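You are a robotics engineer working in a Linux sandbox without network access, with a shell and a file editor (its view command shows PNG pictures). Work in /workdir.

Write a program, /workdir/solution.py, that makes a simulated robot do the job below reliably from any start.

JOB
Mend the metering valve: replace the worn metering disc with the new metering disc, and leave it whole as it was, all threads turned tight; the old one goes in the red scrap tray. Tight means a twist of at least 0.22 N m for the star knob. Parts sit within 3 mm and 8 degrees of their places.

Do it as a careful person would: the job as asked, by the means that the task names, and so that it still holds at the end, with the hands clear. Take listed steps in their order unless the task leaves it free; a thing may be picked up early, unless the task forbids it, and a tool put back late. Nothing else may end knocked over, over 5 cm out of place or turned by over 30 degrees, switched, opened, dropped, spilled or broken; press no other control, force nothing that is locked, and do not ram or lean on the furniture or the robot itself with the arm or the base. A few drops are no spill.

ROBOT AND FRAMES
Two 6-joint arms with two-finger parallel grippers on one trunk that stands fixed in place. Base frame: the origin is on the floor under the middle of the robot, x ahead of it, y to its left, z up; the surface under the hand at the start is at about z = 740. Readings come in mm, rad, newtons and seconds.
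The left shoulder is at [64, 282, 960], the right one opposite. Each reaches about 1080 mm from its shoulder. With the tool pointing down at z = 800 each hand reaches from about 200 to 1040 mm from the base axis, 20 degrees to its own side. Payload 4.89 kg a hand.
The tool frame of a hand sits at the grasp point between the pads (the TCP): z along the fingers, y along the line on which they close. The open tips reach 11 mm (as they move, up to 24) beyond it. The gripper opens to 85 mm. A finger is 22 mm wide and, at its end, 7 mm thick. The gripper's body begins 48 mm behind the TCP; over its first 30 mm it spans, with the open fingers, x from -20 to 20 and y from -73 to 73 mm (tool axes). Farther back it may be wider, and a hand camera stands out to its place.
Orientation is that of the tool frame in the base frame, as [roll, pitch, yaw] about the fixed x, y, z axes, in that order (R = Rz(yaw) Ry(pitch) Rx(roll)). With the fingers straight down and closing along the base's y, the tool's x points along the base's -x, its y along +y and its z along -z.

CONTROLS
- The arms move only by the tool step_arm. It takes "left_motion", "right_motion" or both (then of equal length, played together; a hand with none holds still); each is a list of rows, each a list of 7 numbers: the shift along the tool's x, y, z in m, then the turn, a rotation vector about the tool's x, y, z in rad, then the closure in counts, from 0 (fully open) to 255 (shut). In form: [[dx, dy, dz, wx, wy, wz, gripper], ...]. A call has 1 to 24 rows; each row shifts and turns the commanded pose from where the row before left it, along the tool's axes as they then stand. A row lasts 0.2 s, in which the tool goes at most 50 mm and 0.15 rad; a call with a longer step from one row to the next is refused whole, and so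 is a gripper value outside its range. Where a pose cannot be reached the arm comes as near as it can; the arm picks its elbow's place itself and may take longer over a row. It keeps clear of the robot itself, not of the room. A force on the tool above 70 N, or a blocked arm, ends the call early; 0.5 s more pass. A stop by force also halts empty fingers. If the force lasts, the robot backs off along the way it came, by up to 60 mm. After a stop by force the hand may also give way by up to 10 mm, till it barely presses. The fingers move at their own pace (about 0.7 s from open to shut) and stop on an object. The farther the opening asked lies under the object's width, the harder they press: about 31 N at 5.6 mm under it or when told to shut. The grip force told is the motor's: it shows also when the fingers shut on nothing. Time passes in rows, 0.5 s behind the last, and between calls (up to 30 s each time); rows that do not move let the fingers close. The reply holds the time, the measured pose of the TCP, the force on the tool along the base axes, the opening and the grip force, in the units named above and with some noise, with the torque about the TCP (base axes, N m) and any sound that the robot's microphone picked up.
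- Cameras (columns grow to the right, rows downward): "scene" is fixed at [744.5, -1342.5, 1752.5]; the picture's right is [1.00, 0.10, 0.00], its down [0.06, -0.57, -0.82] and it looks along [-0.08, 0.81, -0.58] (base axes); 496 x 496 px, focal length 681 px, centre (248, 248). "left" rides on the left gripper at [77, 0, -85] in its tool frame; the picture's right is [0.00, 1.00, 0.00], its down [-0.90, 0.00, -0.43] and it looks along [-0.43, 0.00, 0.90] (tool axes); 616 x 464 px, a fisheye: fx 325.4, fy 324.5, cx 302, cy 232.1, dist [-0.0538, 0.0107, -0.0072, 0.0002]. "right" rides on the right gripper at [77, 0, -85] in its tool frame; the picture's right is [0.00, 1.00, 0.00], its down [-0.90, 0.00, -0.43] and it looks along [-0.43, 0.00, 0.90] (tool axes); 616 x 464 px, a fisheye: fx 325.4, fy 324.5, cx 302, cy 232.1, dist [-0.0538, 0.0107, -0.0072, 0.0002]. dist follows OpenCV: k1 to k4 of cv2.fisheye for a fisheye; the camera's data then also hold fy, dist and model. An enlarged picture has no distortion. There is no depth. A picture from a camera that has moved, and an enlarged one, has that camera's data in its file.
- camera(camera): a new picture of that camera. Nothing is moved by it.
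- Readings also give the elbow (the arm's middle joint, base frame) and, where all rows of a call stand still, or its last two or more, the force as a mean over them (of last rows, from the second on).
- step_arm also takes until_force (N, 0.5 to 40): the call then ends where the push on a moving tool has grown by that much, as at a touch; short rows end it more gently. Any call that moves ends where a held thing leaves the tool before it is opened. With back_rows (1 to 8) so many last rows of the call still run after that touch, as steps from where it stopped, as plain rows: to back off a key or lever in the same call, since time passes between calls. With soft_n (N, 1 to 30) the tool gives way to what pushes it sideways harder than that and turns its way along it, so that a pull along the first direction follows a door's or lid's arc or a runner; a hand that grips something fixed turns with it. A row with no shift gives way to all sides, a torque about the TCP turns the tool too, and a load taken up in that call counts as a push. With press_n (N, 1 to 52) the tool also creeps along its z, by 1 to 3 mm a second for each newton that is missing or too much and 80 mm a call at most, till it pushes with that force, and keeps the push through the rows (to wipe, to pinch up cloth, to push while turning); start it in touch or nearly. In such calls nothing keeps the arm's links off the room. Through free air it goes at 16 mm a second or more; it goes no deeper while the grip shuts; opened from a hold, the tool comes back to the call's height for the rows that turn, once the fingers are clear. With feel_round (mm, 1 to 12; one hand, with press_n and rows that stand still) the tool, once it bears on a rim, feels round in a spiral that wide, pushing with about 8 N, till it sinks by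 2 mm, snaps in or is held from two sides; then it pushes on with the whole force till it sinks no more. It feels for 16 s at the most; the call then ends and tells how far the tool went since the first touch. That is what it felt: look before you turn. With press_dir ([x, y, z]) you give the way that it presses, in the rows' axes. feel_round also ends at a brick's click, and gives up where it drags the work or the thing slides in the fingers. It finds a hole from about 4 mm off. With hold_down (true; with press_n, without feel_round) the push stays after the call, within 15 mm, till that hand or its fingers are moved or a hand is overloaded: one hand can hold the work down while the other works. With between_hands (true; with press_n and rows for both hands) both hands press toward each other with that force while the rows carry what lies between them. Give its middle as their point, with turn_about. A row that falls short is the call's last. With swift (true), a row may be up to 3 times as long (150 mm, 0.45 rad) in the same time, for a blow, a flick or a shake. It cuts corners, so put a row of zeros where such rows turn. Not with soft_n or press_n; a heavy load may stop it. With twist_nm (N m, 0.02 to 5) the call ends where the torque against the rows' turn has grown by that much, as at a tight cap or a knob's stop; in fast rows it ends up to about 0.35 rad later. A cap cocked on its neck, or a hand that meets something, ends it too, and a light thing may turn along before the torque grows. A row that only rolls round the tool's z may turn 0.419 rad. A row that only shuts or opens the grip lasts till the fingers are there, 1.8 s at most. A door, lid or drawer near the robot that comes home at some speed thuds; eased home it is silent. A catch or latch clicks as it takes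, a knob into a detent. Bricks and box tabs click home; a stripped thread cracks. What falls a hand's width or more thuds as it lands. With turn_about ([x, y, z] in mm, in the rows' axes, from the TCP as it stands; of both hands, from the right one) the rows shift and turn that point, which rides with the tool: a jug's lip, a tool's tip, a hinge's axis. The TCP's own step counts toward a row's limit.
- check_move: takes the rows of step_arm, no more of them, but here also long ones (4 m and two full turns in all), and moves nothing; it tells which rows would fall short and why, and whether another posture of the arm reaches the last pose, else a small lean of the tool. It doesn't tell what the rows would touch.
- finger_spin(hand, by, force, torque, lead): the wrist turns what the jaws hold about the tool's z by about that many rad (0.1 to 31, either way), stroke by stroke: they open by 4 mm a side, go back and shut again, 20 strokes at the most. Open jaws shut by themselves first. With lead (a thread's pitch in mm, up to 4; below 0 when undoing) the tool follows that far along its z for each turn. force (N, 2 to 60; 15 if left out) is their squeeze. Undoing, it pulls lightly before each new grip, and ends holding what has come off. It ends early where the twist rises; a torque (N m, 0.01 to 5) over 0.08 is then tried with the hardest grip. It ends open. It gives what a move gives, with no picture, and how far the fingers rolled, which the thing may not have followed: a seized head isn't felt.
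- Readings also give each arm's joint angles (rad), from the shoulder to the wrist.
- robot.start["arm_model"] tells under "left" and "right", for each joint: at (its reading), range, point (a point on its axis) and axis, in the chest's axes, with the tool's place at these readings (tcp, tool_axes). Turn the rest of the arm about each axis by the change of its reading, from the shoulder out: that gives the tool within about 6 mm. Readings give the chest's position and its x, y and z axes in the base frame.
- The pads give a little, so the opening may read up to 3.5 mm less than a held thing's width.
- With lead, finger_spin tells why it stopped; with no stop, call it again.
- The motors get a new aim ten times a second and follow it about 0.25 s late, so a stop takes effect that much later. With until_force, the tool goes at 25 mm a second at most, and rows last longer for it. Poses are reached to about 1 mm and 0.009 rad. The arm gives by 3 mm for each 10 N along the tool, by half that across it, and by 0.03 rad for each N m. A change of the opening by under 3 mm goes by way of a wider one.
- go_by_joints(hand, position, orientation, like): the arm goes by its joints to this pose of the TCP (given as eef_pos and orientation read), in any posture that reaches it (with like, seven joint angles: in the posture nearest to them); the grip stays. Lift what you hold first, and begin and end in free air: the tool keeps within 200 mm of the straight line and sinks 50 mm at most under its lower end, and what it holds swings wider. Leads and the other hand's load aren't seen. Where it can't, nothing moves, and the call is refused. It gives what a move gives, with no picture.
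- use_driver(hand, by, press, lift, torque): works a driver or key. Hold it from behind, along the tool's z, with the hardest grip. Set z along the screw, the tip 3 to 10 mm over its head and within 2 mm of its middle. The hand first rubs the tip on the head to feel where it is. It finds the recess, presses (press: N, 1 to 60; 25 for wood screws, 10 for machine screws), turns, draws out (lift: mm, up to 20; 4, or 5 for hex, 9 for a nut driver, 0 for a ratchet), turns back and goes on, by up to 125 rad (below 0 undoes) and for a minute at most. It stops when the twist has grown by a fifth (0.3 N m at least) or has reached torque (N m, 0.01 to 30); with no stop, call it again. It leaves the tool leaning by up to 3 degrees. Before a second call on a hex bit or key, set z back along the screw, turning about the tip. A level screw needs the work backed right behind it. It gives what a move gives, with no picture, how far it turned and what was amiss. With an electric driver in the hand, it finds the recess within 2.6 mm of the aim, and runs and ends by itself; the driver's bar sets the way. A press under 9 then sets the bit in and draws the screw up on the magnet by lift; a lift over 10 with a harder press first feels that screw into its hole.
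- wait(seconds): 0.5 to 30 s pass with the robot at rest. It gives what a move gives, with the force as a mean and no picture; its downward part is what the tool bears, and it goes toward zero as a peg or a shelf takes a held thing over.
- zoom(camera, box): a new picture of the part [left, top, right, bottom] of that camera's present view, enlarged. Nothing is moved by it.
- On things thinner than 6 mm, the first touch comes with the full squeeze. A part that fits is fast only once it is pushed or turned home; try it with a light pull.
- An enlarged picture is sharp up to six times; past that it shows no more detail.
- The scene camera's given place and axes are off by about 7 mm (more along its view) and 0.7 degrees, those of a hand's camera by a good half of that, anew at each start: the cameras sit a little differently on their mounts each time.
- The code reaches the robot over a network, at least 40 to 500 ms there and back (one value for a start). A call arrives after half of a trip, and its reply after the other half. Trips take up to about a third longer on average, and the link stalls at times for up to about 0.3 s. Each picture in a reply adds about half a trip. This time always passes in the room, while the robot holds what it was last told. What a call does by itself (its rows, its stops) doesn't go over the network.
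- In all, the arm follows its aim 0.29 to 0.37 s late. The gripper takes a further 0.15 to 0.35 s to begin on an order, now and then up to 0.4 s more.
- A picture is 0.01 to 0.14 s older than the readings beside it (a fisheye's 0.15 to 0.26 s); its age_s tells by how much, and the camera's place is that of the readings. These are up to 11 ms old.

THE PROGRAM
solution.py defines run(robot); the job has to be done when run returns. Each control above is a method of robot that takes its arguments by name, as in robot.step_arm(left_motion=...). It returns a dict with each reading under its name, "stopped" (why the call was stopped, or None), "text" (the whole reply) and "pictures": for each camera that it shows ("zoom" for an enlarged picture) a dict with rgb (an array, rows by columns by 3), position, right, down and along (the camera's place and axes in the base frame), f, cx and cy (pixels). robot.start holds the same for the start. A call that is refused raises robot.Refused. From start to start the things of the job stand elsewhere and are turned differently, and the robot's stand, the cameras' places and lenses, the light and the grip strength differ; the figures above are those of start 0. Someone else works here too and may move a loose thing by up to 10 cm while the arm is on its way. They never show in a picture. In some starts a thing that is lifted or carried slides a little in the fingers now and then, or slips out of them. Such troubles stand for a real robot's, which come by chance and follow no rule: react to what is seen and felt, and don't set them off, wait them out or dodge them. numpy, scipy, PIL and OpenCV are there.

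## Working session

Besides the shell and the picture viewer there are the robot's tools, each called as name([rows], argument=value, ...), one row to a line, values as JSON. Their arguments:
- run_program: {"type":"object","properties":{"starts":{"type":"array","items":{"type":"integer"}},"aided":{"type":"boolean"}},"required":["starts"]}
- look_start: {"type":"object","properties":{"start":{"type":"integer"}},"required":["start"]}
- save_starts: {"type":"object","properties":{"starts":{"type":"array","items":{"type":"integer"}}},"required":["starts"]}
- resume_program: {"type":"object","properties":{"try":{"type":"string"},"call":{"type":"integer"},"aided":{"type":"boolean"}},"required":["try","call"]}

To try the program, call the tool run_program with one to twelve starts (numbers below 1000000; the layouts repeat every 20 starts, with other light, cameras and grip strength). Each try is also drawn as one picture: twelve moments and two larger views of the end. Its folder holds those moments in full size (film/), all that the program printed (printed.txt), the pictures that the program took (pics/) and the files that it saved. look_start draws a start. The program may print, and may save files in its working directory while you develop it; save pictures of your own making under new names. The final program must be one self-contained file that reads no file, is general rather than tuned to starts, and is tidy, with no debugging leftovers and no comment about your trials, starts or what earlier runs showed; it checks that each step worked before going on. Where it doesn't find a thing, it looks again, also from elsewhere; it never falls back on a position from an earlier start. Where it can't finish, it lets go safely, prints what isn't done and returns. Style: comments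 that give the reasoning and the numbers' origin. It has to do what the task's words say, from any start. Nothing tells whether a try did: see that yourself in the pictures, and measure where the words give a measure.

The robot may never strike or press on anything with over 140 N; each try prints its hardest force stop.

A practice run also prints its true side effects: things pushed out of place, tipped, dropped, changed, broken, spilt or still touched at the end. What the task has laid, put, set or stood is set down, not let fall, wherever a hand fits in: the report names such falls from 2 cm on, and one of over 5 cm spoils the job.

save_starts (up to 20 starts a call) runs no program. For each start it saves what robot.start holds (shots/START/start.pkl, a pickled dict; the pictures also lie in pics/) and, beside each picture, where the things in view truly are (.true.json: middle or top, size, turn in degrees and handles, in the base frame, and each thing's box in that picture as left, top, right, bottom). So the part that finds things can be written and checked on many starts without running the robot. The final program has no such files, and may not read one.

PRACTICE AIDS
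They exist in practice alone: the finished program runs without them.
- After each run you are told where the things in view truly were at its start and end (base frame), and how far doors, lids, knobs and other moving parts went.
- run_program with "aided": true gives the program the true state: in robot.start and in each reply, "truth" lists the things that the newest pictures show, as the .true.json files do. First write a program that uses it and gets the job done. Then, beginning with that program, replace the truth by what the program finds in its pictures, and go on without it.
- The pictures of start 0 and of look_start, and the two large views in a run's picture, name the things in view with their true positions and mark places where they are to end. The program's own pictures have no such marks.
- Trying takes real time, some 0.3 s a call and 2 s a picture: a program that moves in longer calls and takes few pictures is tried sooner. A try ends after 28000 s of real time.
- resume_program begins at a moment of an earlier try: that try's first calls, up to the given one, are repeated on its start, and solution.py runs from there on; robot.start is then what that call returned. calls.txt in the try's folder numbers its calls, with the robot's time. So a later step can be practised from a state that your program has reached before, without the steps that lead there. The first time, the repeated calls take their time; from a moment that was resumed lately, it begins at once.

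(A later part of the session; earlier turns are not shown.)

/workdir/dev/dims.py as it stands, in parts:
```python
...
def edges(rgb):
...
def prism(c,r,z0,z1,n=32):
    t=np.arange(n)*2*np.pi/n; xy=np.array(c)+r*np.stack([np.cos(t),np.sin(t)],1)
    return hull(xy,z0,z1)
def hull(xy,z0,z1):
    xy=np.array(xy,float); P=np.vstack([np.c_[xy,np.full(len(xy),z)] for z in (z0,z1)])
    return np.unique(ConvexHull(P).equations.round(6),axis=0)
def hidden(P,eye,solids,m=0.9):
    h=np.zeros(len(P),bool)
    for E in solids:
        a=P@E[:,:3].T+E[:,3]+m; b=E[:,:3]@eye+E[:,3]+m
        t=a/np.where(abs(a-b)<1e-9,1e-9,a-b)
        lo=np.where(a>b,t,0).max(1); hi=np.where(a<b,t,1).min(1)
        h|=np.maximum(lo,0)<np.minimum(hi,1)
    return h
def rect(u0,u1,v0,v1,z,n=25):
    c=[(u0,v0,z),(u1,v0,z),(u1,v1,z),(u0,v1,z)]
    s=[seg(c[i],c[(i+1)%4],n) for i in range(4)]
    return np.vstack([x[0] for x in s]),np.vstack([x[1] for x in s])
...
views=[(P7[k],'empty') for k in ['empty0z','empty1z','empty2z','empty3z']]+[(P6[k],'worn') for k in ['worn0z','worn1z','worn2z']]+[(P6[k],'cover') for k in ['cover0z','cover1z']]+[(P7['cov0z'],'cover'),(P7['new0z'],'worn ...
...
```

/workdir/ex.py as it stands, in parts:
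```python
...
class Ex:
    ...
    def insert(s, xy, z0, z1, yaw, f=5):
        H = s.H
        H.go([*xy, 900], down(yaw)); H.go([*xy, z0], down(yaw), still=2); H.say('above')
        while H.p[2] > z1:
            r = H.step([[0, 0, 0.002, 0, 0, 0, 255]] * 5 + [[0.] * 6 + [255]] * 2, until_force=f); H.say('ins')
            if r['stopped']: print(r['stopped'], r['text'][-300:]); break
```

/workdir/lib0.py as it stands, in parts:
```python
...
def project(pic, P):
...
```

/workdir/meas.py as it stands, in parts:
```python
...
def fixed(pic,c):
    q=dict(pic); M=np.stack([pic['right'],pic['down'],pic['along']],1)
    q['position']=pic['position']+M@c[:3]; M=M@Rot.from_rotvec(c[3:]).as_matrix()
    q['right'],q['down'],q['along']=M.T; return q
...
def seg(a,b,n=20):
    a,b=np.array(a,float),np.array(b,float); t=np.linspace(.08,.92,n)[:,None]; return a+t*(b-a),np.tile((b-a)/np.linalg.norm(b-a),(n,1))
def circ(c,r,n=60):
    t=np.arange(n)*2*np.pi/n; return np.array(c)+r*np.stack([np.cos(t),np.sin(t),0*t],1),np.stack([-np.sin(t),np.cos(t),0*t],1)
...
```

View /workdir/tmp/a.png

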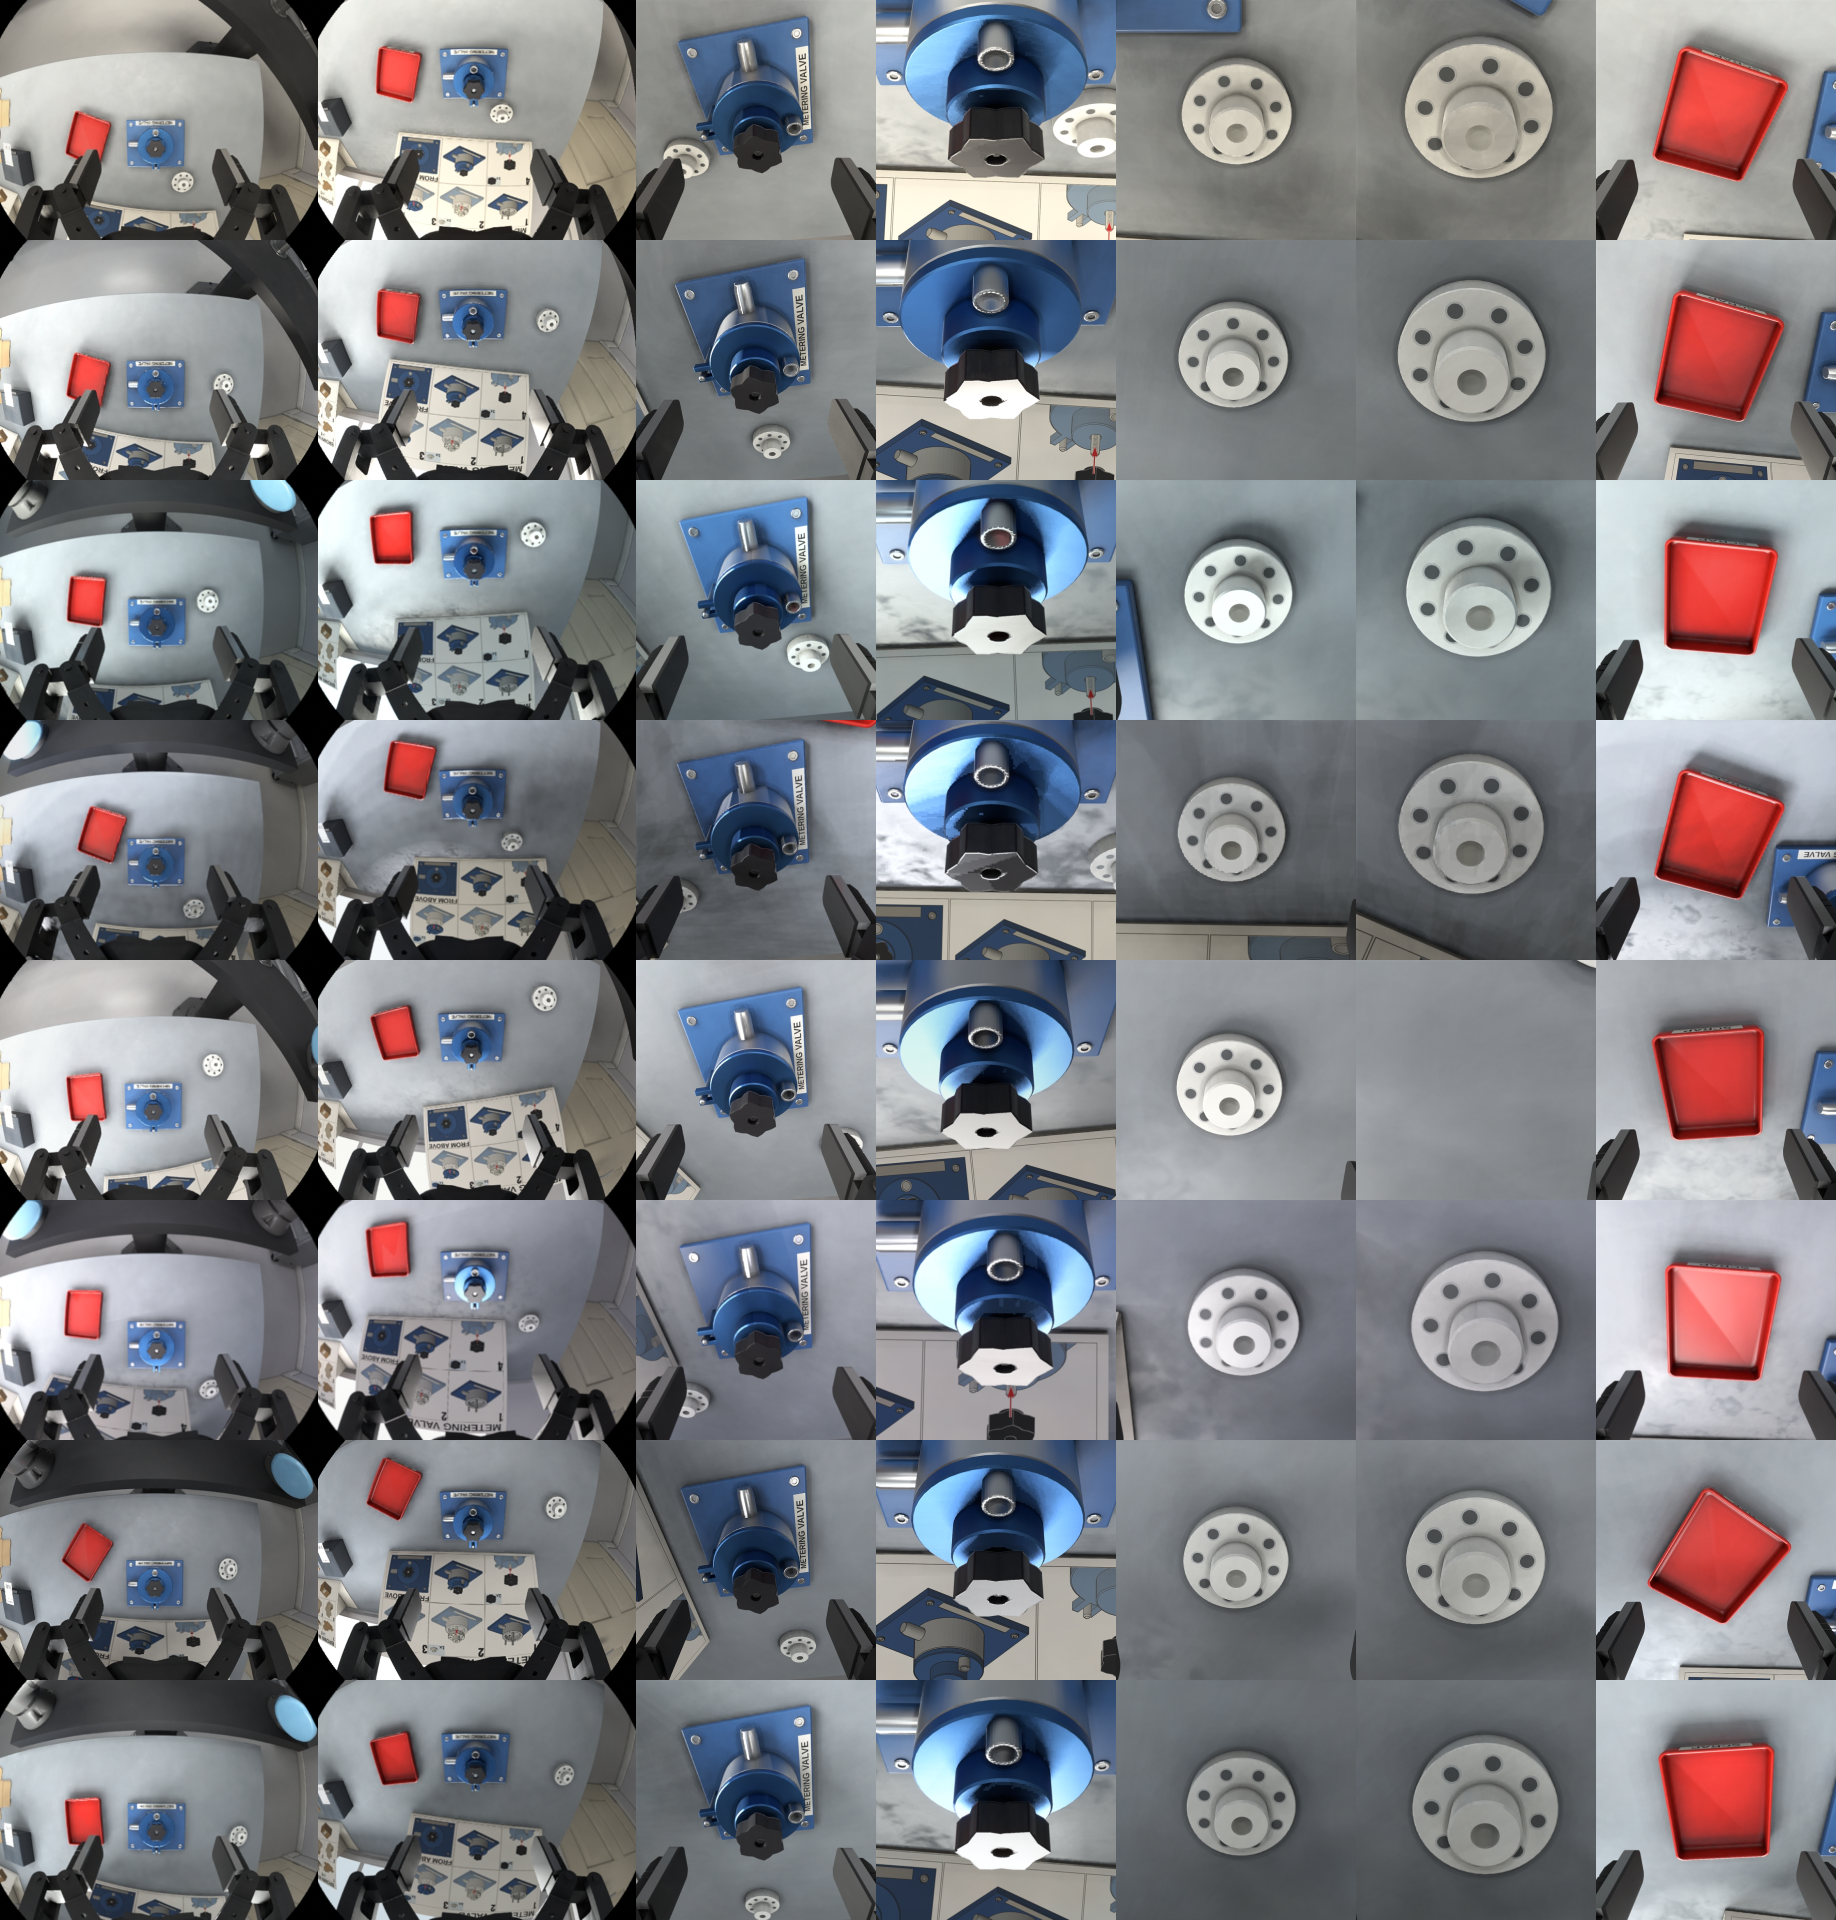

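```bash
cd /workdir && cat > dev/dims2.py <<'E'
import sys; sys.path.insert(0,'/workdir'); sys.path.insert(0,'/workdir/dev')
from dims import edges,prism,hull,hidden,rect,circ,seg,fixed,project,Rot,cKDTree,least_squares,np,pickle,cv2
D=dict(pu0=-59.5,pu=64.3,pv=73.3,pz=10,lu0=-58,lu1=-46,lv=50,su0=-48,su=53.3,sv=63,sr=4.5,sz=11,
  pinu=50,pinz=66,pinr=1.9,studz=95,studr=3.0,cr=42,cz=58,cr0=42,cz0=52.5,br=21.1,bz=77,br0=22,inu=-32,inr=7,inz=72,fu=57,fv0=3.8,fv1=8.8,fz=58,
  kz=98,kr=20,kn=16.1,khr=4.3,kz0=85,neck=13,neckz=77.5,
  dr=29.5,dz=14,dr0=30,dz0=0.7,hubr=13.2,hubz=32,hubr0=14,dhr=5.4,pr=22,pock=3.6,
  tu=65,tv=55,tz=22,tiu=62,tiv=52)
def star(d,z):
    t=np.arange(12)*np.pi/6+np.pi/2; r=np.where(np.arange(12)%2==0,d['kr'],d['kn'])
    c=np.stack([r*np.cos(t),r*np.sin(t),z+0*t],1); s=[seg(c[i],c[(i+1)%12],4) for i in range(12)]
    return np.vstack([x[0] for x in s]),np.vstack([x[1] for x in s])
SV=[hull([(-60,-74),(65,-74),(65,74),(-60,74)],0,10),prism((0,0),42,8,52),hull([(-7,-70),(7,-70),(7,0),(-7,0)],8,36),prism((50,0),3,8,65),prism((0,0),42,52,58),prism((0,0),22,52,77),prism((-32,0),7,52,72),prism((0,0),17,85,98),prism((0,0),12,77,85)]
SD=[prism((0,0),30,0,14),prism((0,0),14,0,32)]
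def model(d,k):
    if k=='valve':
        E={'plate':rect(d['pu0'],d['pu'],-d['pv'],d['pv'],d['pz'],15),'label':rect(d['lu0'],d['lu1'],-d['lv'],d['lv'],d['pz'],15)}
        for a in(-1,1):
            for b in(-1,1): E[f'screw{a}{b}']=circ((d['su'] if a>0 else d['su0'],b*d['sv'],d['sz']),d['sr'],8)
        E['pin']=circ((d['pinu'],0,d['pinz']),d['pinr'],8)
        E['cov']=circ((0,0,d['cz']),d['cr']); E['cov0']=circ((0,0,d['cz0']),d['cr0']); E['boss']=circ((0,0,d['bz']),d['br'],40); E['boss0']=circ((0,0,58),d['br0'],40); E['inlet']=circ((d['inu'],0,d['inz']),d['inr'],16)
        for s in(-1,1):
            for v in ('fv0','fv1'): E[f'f{s}{v}']=seg((44,s*d[v],d['fz']),(56,s*d[v],d['fz']),5)
            E[f'fe{s}']=seg((d['fu'],s*5,d['fz']),(d['fu'],s*8,d['fz']),3)
        E['star']=star(d,d['kz']); E['star0']=star(d,d['kz0']); E['khole']=circ((0,0,d['kz']),d['khr'],12); E['neck']=circ((0,0,d['neckz']),d['neck'],24)
        return E,SV
    if k=='disc':
        E={'dtop':circ((0,0,d['dz']),d['dr']),'dfoot':circ((0,0,d['dz0']),d['dr0']),'hub':circ((0,0,d['hubz']),d['hubr'],30),'hub0':circ((0,0,14),d['hubr0'],30),'dh':circ((0,0,d['hubz']),d['dhr'],14)}
        for i in range(8): E[f'pk{i}']=circ((d['pr']*np.cos(i*np.pi/4),d['pr']*np.sin(i*np.pi/4),d['dz']),d['pock'],8)
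        return E,SD
    if k=='tray':
        return {'tout':rect(-d['tv'],d['tv'],-d['tu'],d['tu'],d['tz']),'tin':rect(-d['tiv'],d['tiv'],-d['tiu'],d['tiu'],d['tz'])},[]
names=list(D); x=list(D.values()); views=[]; nd=len(x)
for s in (0,2,4,6,9,10,14,18):
    P=pickle.load(open(f'runs/013_start{s}/pics.pkl','rb')); T=P['disc']['truth']; m=len(x); x+=[0]*6
    for k,n,dy,tags in (('valve','star knob',90,['az','bz','cz','dz','ez','over','front']),('disc','new metering disc',0,['discz']+['disc2z']*(s!=9)),('tray','red scrap tray',0,['trayz'])):
        o=len(x); x+=[*T[n]['centre'][:2],np.radians(T[n]['yaw']+dy)]
        for t in tags:
            q,th,mg=edges(P[t]['rgb']); views.append((P[t],k,m,o,q,cKDTree(np.c_[q,6*np.cos(2*th),6*np.sin(2*th)]),t,s))
x=np.array(x,float); x0=x.copy(); isd=np.arange(len(x))<nd
def world(x,o,P): return P@Rot.from_euler('z',x[o+2]).as_matrix().T+[x[o],x[o+1],740]
def allp(x):
    d=dict(zip(names,x)); out={}
    for k in('valve','disc','tray'):
        E,S=model(d,k); out[k]=(np.vstack([e[0] for e in E.values()]),np.vstack([e[1] for e in E.values()]),S,np.concatenate([[n]*len(e[0]) for n,e in E.items()]))
    return out
for it,wd in enumerate([7,7,6,5,5,4,4,3,3,2,2,1.5,1.5,1,1,1,.7,.7,.6,.6,.6,.6]):
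    A=allp(x); M=[]
    for p,k,m,o,q,tr,tag,s in views:
        P,T,S,lab=A[k]; c=fixed(p,x[m:m+6]); eye=Rot.from_euler('z',-x[o+2]).apply(c['position']-[x[o],x[o+1],740])
        uv=project(c,world(x,o,P)); t=project(c,world(x,o,P+.1*T))-uv; th=np.arctan2(t[:,0],-t[:,1]); sc=p['f']/np.linalg.norm(eye-[0,0,30])
        ds,j=tr.query(np.c_[uv,6*np.cos(2*th),6*np.sin(2*th)]); ok=~hidden(P,eye,S)&(uv>3).all(1)&(uv<612).all(1)
        if it<12 and (k!='valve' and it<6 or tag=='ez'): ok[:]=False
        w=max(wd*sc,1.5); M.append((ok&(np.linalg.norm(q[j]-uv,axis=1)<w)&(ds<w+3),q[j],np.c_[np.cos(th),np.sin(th)],ok,w))
    def one(x,A,i):
        p,k,m,o=views[i][:4]; ok,q,n,_,w=M[i]
        return ((project(fixed(p,x[m:m+6]),world(x,o,A[k][0][ok]))-q[ok])*n[ok]).sum(1) if ok.any() else np.zeros(0)
    for _ in range(2):
        A=allp(x); r=[one(x,A,i) for i in range(len(views))]; H=np.diag(np.where(isd,1e6 if it<12 else 0.3,1e-3)); g=np.where(isd,1,0)*np.diag(H)*(x-x0)
        AD=[allp(x+1e-3*(np.arange(len(x))==j)) for j in range(nd)] if it>=12 else []
        for i,v in enumerate(views):
            if not len(r[i]): continue
            idx=list(range(len(AD)))+list(range(v[2],v[2]+6))+list(range(v[3],v[3]+3))
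            J=np.stack([(one(x,AD[j],i)-r[i])/1e-3 if j<nd else (one(x+1e-5*(np.arange(len(x))==j),A,i)-r[i])/1e-5 for j in idx],1)
            w=1/(1+(r[i]/(M[i][4]/3))**2); H[np.ix_(idx,idx)]+=J.T@(J*w[:,None]); g[idx]+=J.T@(w*r[i])
        x-=np.linalg.solve(H,g)
print({k:round(float(v),2) for k,v in zip(names,x)})
lab=np.concatenate([A[v[1]][3][m[0]] for v,m in zip(views,M)]); al=np.concatenate([A[v[1]][3][m[3]] for v,m in zip(views,M)]); rr=np.concatenate(r)
print({str(k):(round(float(np.median(abs(rr[lab==k]))),2),round(float((lab==k).sum()/(al==k).sum()),2)) for k in np.unique(lab)})
for v in views:
    if v[6]=='az': m=v[2]; print(v[7],x[m:m+3].round(2),np.degrees(x[m+3:m+6]).round(2),((x-x0)[m+6:m+15]*([1,1,57.3]*3)).round(2))
ims=[]
for i,v in enumerate(views):
    if v[7]==2 and v[6] in('bz','ez','disc2z','trayz','dz','az'):
        im=v[0]['rgb'].copy()
        for u,w in project(fixed(v[0],x[v[2]:v[2]+6]),world(x,v[3],A[v[1]][0]))[M[i][3]]: cv2.circle(im,(int(u*16),int(w*16)),24,(0,255,0),-1,cv2.LINE_AA,4)
        ims.append(cv2.resize(im,(616,616)))
cv2.imwrite('tmp/a.png',np.vstack([np.hstack(ims[:3]),np.hstack(ims[3:])])[...,::-1])
E
time python dev/dims2.py
```

```text
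{'pu0': -59.77, 'pu': 64.32, 'pv': 74.45, 'pz': 10.29, 'lu0': -58.32, 'lu1': -46.0, 'lv': 50.14, 'su0': -47.74, 'su': 53.38, 'sv': 63.05, 'sr': 4.67, 'sz': 11.2, 'pinu': 50.12, 'pinz': 65.97, 'pinr': 2.05, 'studz': 95.0, 'studr': 3.0, 'cr': 41.99, 'cz': 58.44, 'cr0': 41.83, 'cz0': 52.63, 'br': 20.99, 'bz': 77.33, 'br0': 21.64, 'inu': -31.86, 'inr': 6.97, 'inz': 72.06, 'fu': 57.03, 'fv0': 4.12, 'fv1': 8.74, 'fz': 58.88, 'kz': 98.31, 'kr': 20.13, 'kn': 16.15, 'khr': 4.41, 'kz0': 84.35, 'neck': 14.04, 'neckz': 78.72, 'dr': 30.02, 'dz': 13.69, 'dr0': 30.07, 'dz0': 1.81, 'hubr': 13.06, 'hubz': 32.25, 'hubr0': 13.99, 'dhr': 5.35, 'pr': 22.42, 'pock': 3.47, 'tu': 64.24, 'tv': 54.54, 'tz': 23.04, 'tiu': 62.29, 'tiv': 51.98}
{'boss': (0.39, 0.52), 'boss0': (0.57, 0.53), 'cov': (0.41, 0.6), 'cov0': (0.45, 0.67), 'dfoot': (0.44, 0.77), 'dh': (0.31, 0.8), 'dtop': (0.35, 0.86), 'f-1fv0': (0.57, 0.59), 'f-1fv1': (0.5, 0.65), 'f1fv0': (0.72, 0.43), 'f1fv1': (0.44, 0.67), 'fe-1': (0.43, 0.57), 'fe1': (0.31, 0.55), 'hub': (0.54, 0.62), 'hub0': (0.87, 0.75), 'inlet': (0.51, 0.7), 'khole': (0.57, 0.56), 'label': (0.26, 0.84), 'neck': (0.63, 0.25), 'pin': (0.44, 0.54), 'pk0': (0.98, 0.81), 'pk1': (1.02, 0.76), 'pk2': (0.83, 0.69), 'pk3': (0.92, 0.8), 'pk4': (0.91, 0.77), 'pk5': (1.01, 0.72), 'pk6': (1.09, 0.72), 'pk7': (0.83, 0.81), 'plate': (0.36, 0.75), 'screw-1-1': (0.42, 0.67), 'screw-11': (0.51, 0.65), 'screw1-1': (0.45, 0.72), 'screw11': (0.45, 0.67), 'star': (0.48, 0.61), 'star0': (0.7, 0.46), 'tin': (0.18, 0.71), 'tout': (0.26, 0.77)}
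0 [-0.32 -0.86  2.32] [ 0.04 -0.06  0.41] [-0.15 -1.42 -0.2  -0.88 -1.31 -0.79  0.08 -2.05  0.24]
2 [ 1.47 -1.36  1.34] [0.02 0.02 0.35] [ 0.69 -0.65 -0.21  0.21 -0.48 -1.02  0.4  -1.16  0.07]
4 [-2.75 -0.77 -1.31] [-0.45  0.21  0.52] [ 0.53 -1.07 -0.01  0.17 -0.72  0.48 -1.25 -1.45 -0.3 ]
6 [ 2.37  1.52 -3.93] [ 0.07 -0.06  0.25] [-0.48  0.04 -0.06 -0.66 -0.49 -0.23 -1.69  0.06 -0.46]
9 [-0.45  7.6  -4.13] [2.61 0.91 0.25] [-0.55  0.39 -0.03 -0.93 -0.63 -0.74 -0.78  1.09 -0.15]
10 [-3.68 -3.83  1.51] [ 0.19  0.35 -0.18] [ 0.22  0.4   0.13  0.67  0.85  0.52 -1.15  0.36  0.33]
14 [-0.77 -1.66 -7.29] [-0.05  0.42  0.07] [ 0.21  0.95  0.13  0.75  0.2   1.24 -0.18 -0.12 -0.4 ]
18 [0.12 1.99 1.1 ] [ 1.8  -0.69  0.21] [-0.91 -0.46 -0.52 -1.49 -0.15 -4.25 -2.62 -0.3  -1.25]
real	0m14.129s
user	0m20.653s
sys	0m0.667s
```

View /workdir/tmp/a.png

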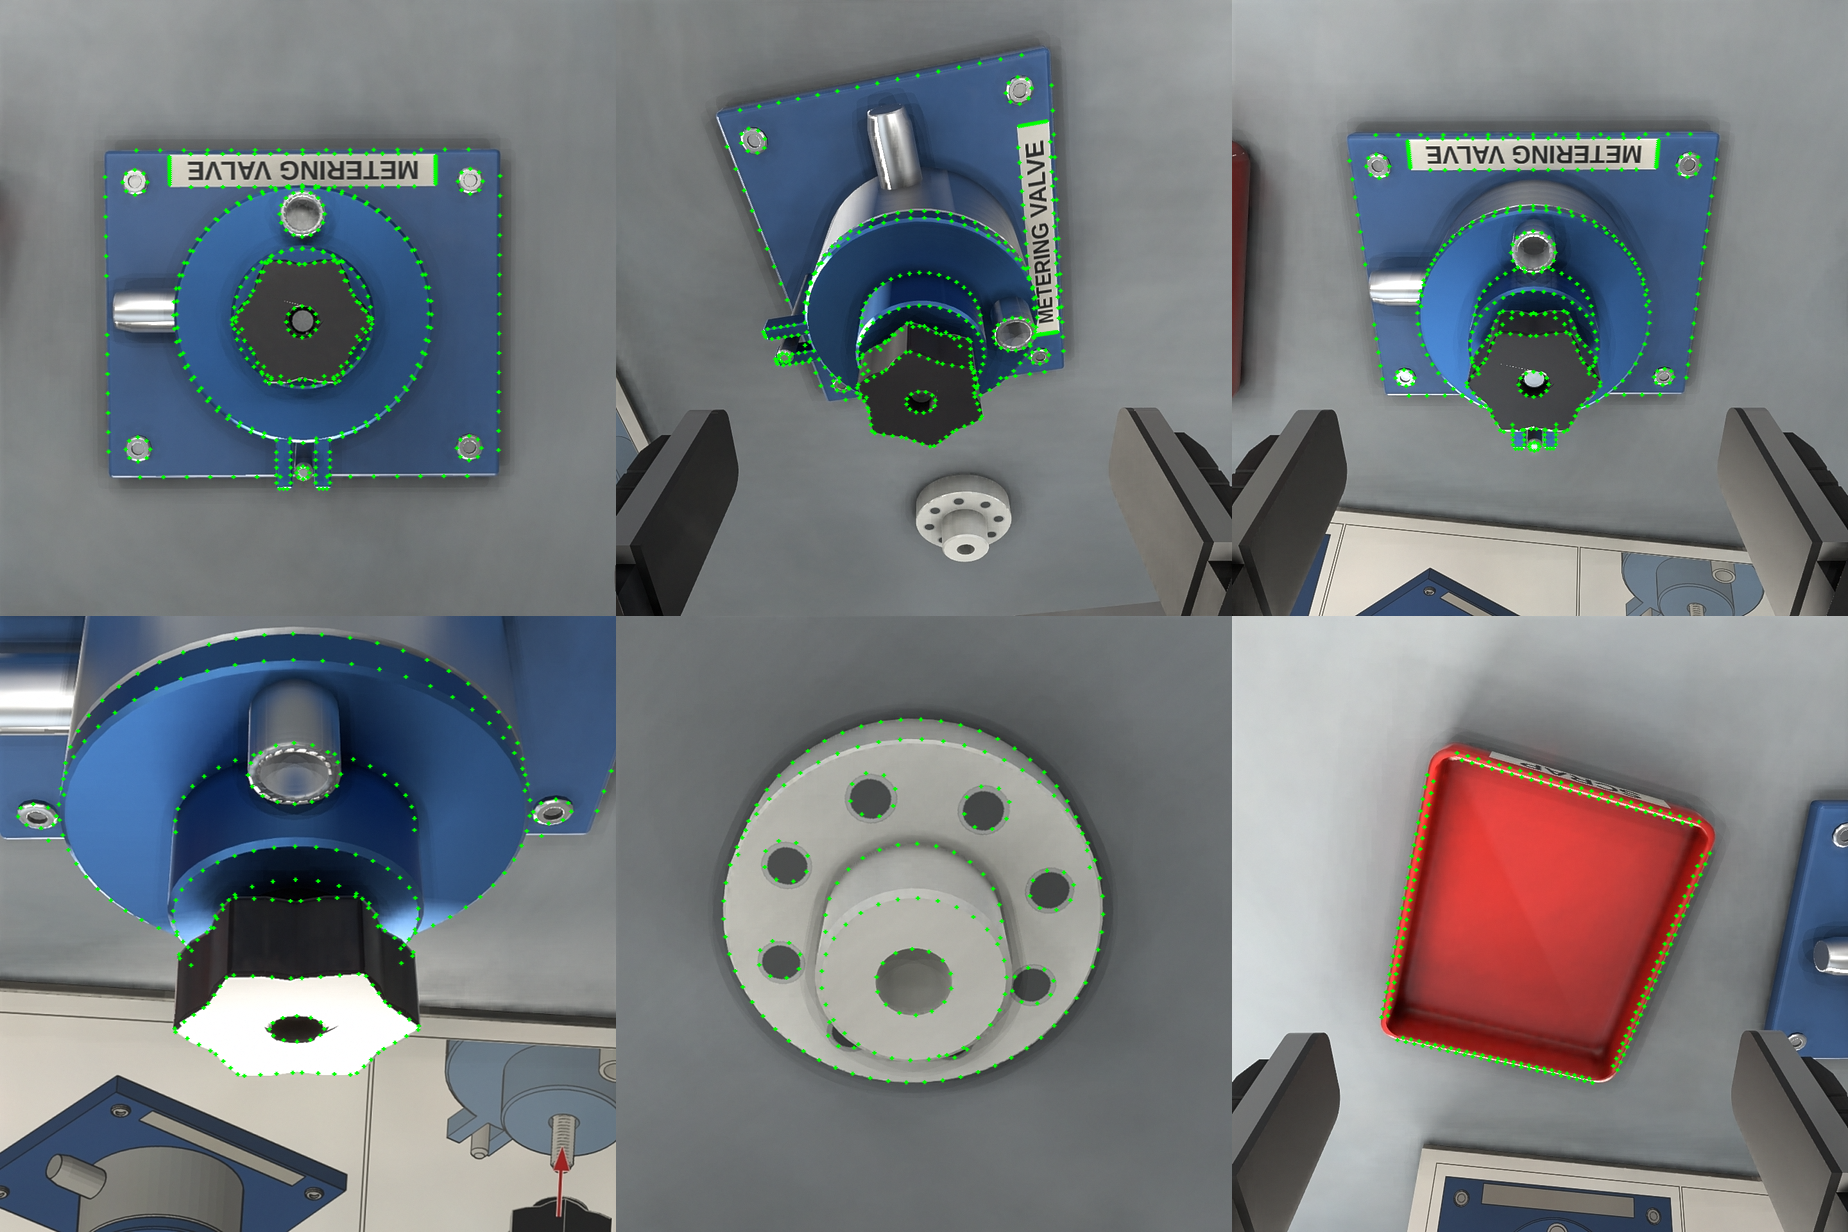

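```bash
cd /workdir && python - <<'E'
from lib0 import *
ims=[]
for s in (2,9):
    P=pickle.load(open(f'runs/013_start{s}/pics.pkl','rb')); p=P['front']; t=p['truth']['valve leaflet']
    a=np.radians(t['yaw']+90); u=np.array([np.cos(a),np.sin(a),0]); v=np.array([-u[1],u[0],0]); o=np.array([*t['centre'][:2],740])-96.5*u
    d=(134*u+[0,0,265])/297
    S,W=np.meshgrid(np.arange(320,-30,-.5),np.arange(240,-240,-.5),indexing='ij')
    m=project(p,(o+S[...,None]*d+W[...,None]*v).reshape(-1,3)).reshape(*S.shape,2).astype(np.float32)
    im=cv2.remap(p['rgb'],m[...,0],m[...,1],1)
    for w in range(-200,201,50): cv2.line(im,((240-w)*2,680),((240-w)*2,700),(255,0,0),1)
    for h in range(0,301,50): cv2.line(im,(0,(320-h)*2),(40,(320-h)*2),(255,0,0),1)
    ims.append(im)
cv2.imwrite('tmp/a.png',np.hstack(ims)[...,::-1])
for s in (0,2,4,6,9,10,14,18):
    P=pickle.load(open(f'runs/013_start{s}/pics.pkl','rb')); p=P['over']; T=p['truth']
    tint=np.median(p['rgb'][100:230,150:460].reshape(-1,3),0); k=T['star knob']; a=np.radians(k['yaw']+90); R=Rot.from_euler('z',a).as_matrix()
    def col(p,X):
        uv=project(p,X).round().astype(int); return np.median(p['rgb'][uv[:,1].clip(0,463),uv[:,0].clip(0,615)],0)/tint
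    V=lambda L:np.array(L)@R.T+[*k['centre'][:2],740]
    out=[]
    for t in ('az','dz'):
        q=P[t]
        for n,L in (('cov',[(0,32,59),(0,-32,59),(-15,29,59),(-15,-29,59)]),('pl',[(0,62,10),(-25,60,10),(-25,-60,10),(25,60,10)]),('kn',[(0,11,98),(0,-11,98),(11,0,98)])):
            c=col(q,V(L)); out.append(f'{n} {c[2]:.2f} b/r {c[2]/c[0]:.1f} h {(c[1]-c[0])/(c[2]-c[0]+1e-9):.2f}' if n!='kn' else f'kn {c.mean():.2f}')
    print(s,tint,' | '.join(out))
E
```

```text
0 [198. 198. 193.] cov 0.89 b/r 2.4 h 0.47 | pl 0.75 b/r 1.7 h 0.39 | kn 0.37 | cov 0.96 b/r 2.5 h 0.45 | pl 0.74 b/r 1.9 h 0.39 | kn 0.41
2 [176. 180. 181.] cov 0.75 b/r 2.7 h 0.44 | pl 0.66 b/r 1.9 h 0.38 | kn 0.34 | cov 0.88 b/r 2.8 h 0.45 | pl 0.72 b/r 2.0 h 0.40 | kn 0.39
4 [178. 185. 189.] cov 0.79 b/r 3.0 h 0.44 | pl 0.92 b/r 2.2 h 0.45 | kn 0.38 | cov 0.77 b/r 3.1 h 0.43 | pl 0.87 b/r 2.3 h 0.44 | kn 0.46
6 [171. 168. 177.] cov 0.77 b/r 2.5 h 0.51 | pl 0.68 b/r 2.0 h 0.41 | kn 0.33 | cov 0.77 b/r 2.7 h 0.49 | pl 0.63 b/r 2.1 h 0.43 | kn 0.35
9 [197. 200. 205.] cov 0.79 b/r 2.5 h 0.44 | pl 0.80 b/r 1.9 h 0.40 | kn 0.38 | cov 0.84 b/r 2.6 h 0.44 | pl 0.79 b/r 2.0 h 0.41 | kn 0.65
10 [183. 179. 190.] cov 0.91 b/r 2.7 h 0.45 | pl 0.77 b/r 2.0 h 0.40 | kn 0.40 | cov 1.34 b/r 1.6 h 0.77 | pl 0.73 b/r 1.5 h 0.37 | kn 0.96
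14 [132. 134. 139.] cov 1.11 b/r 2.5 h 0.46 | pl 0.88 b/r 1.8 h 0.38 | kn 0.44 | cov 1.14 b/r 2.6 h 0.46 | pl 0.90 b/r 2.0 h 0.40 | kn 0.72
18 [160. 167. 172.] cov 0.82 b/r 2.5 h 0.45 | pl 0.73 b/r 1.9 h 0.39 | kn 0.36 | cov 0.74 b/r 2.8 h 0.43 | pl 0.69 b/r 2.1 h 0.41 | kn 0.32
```

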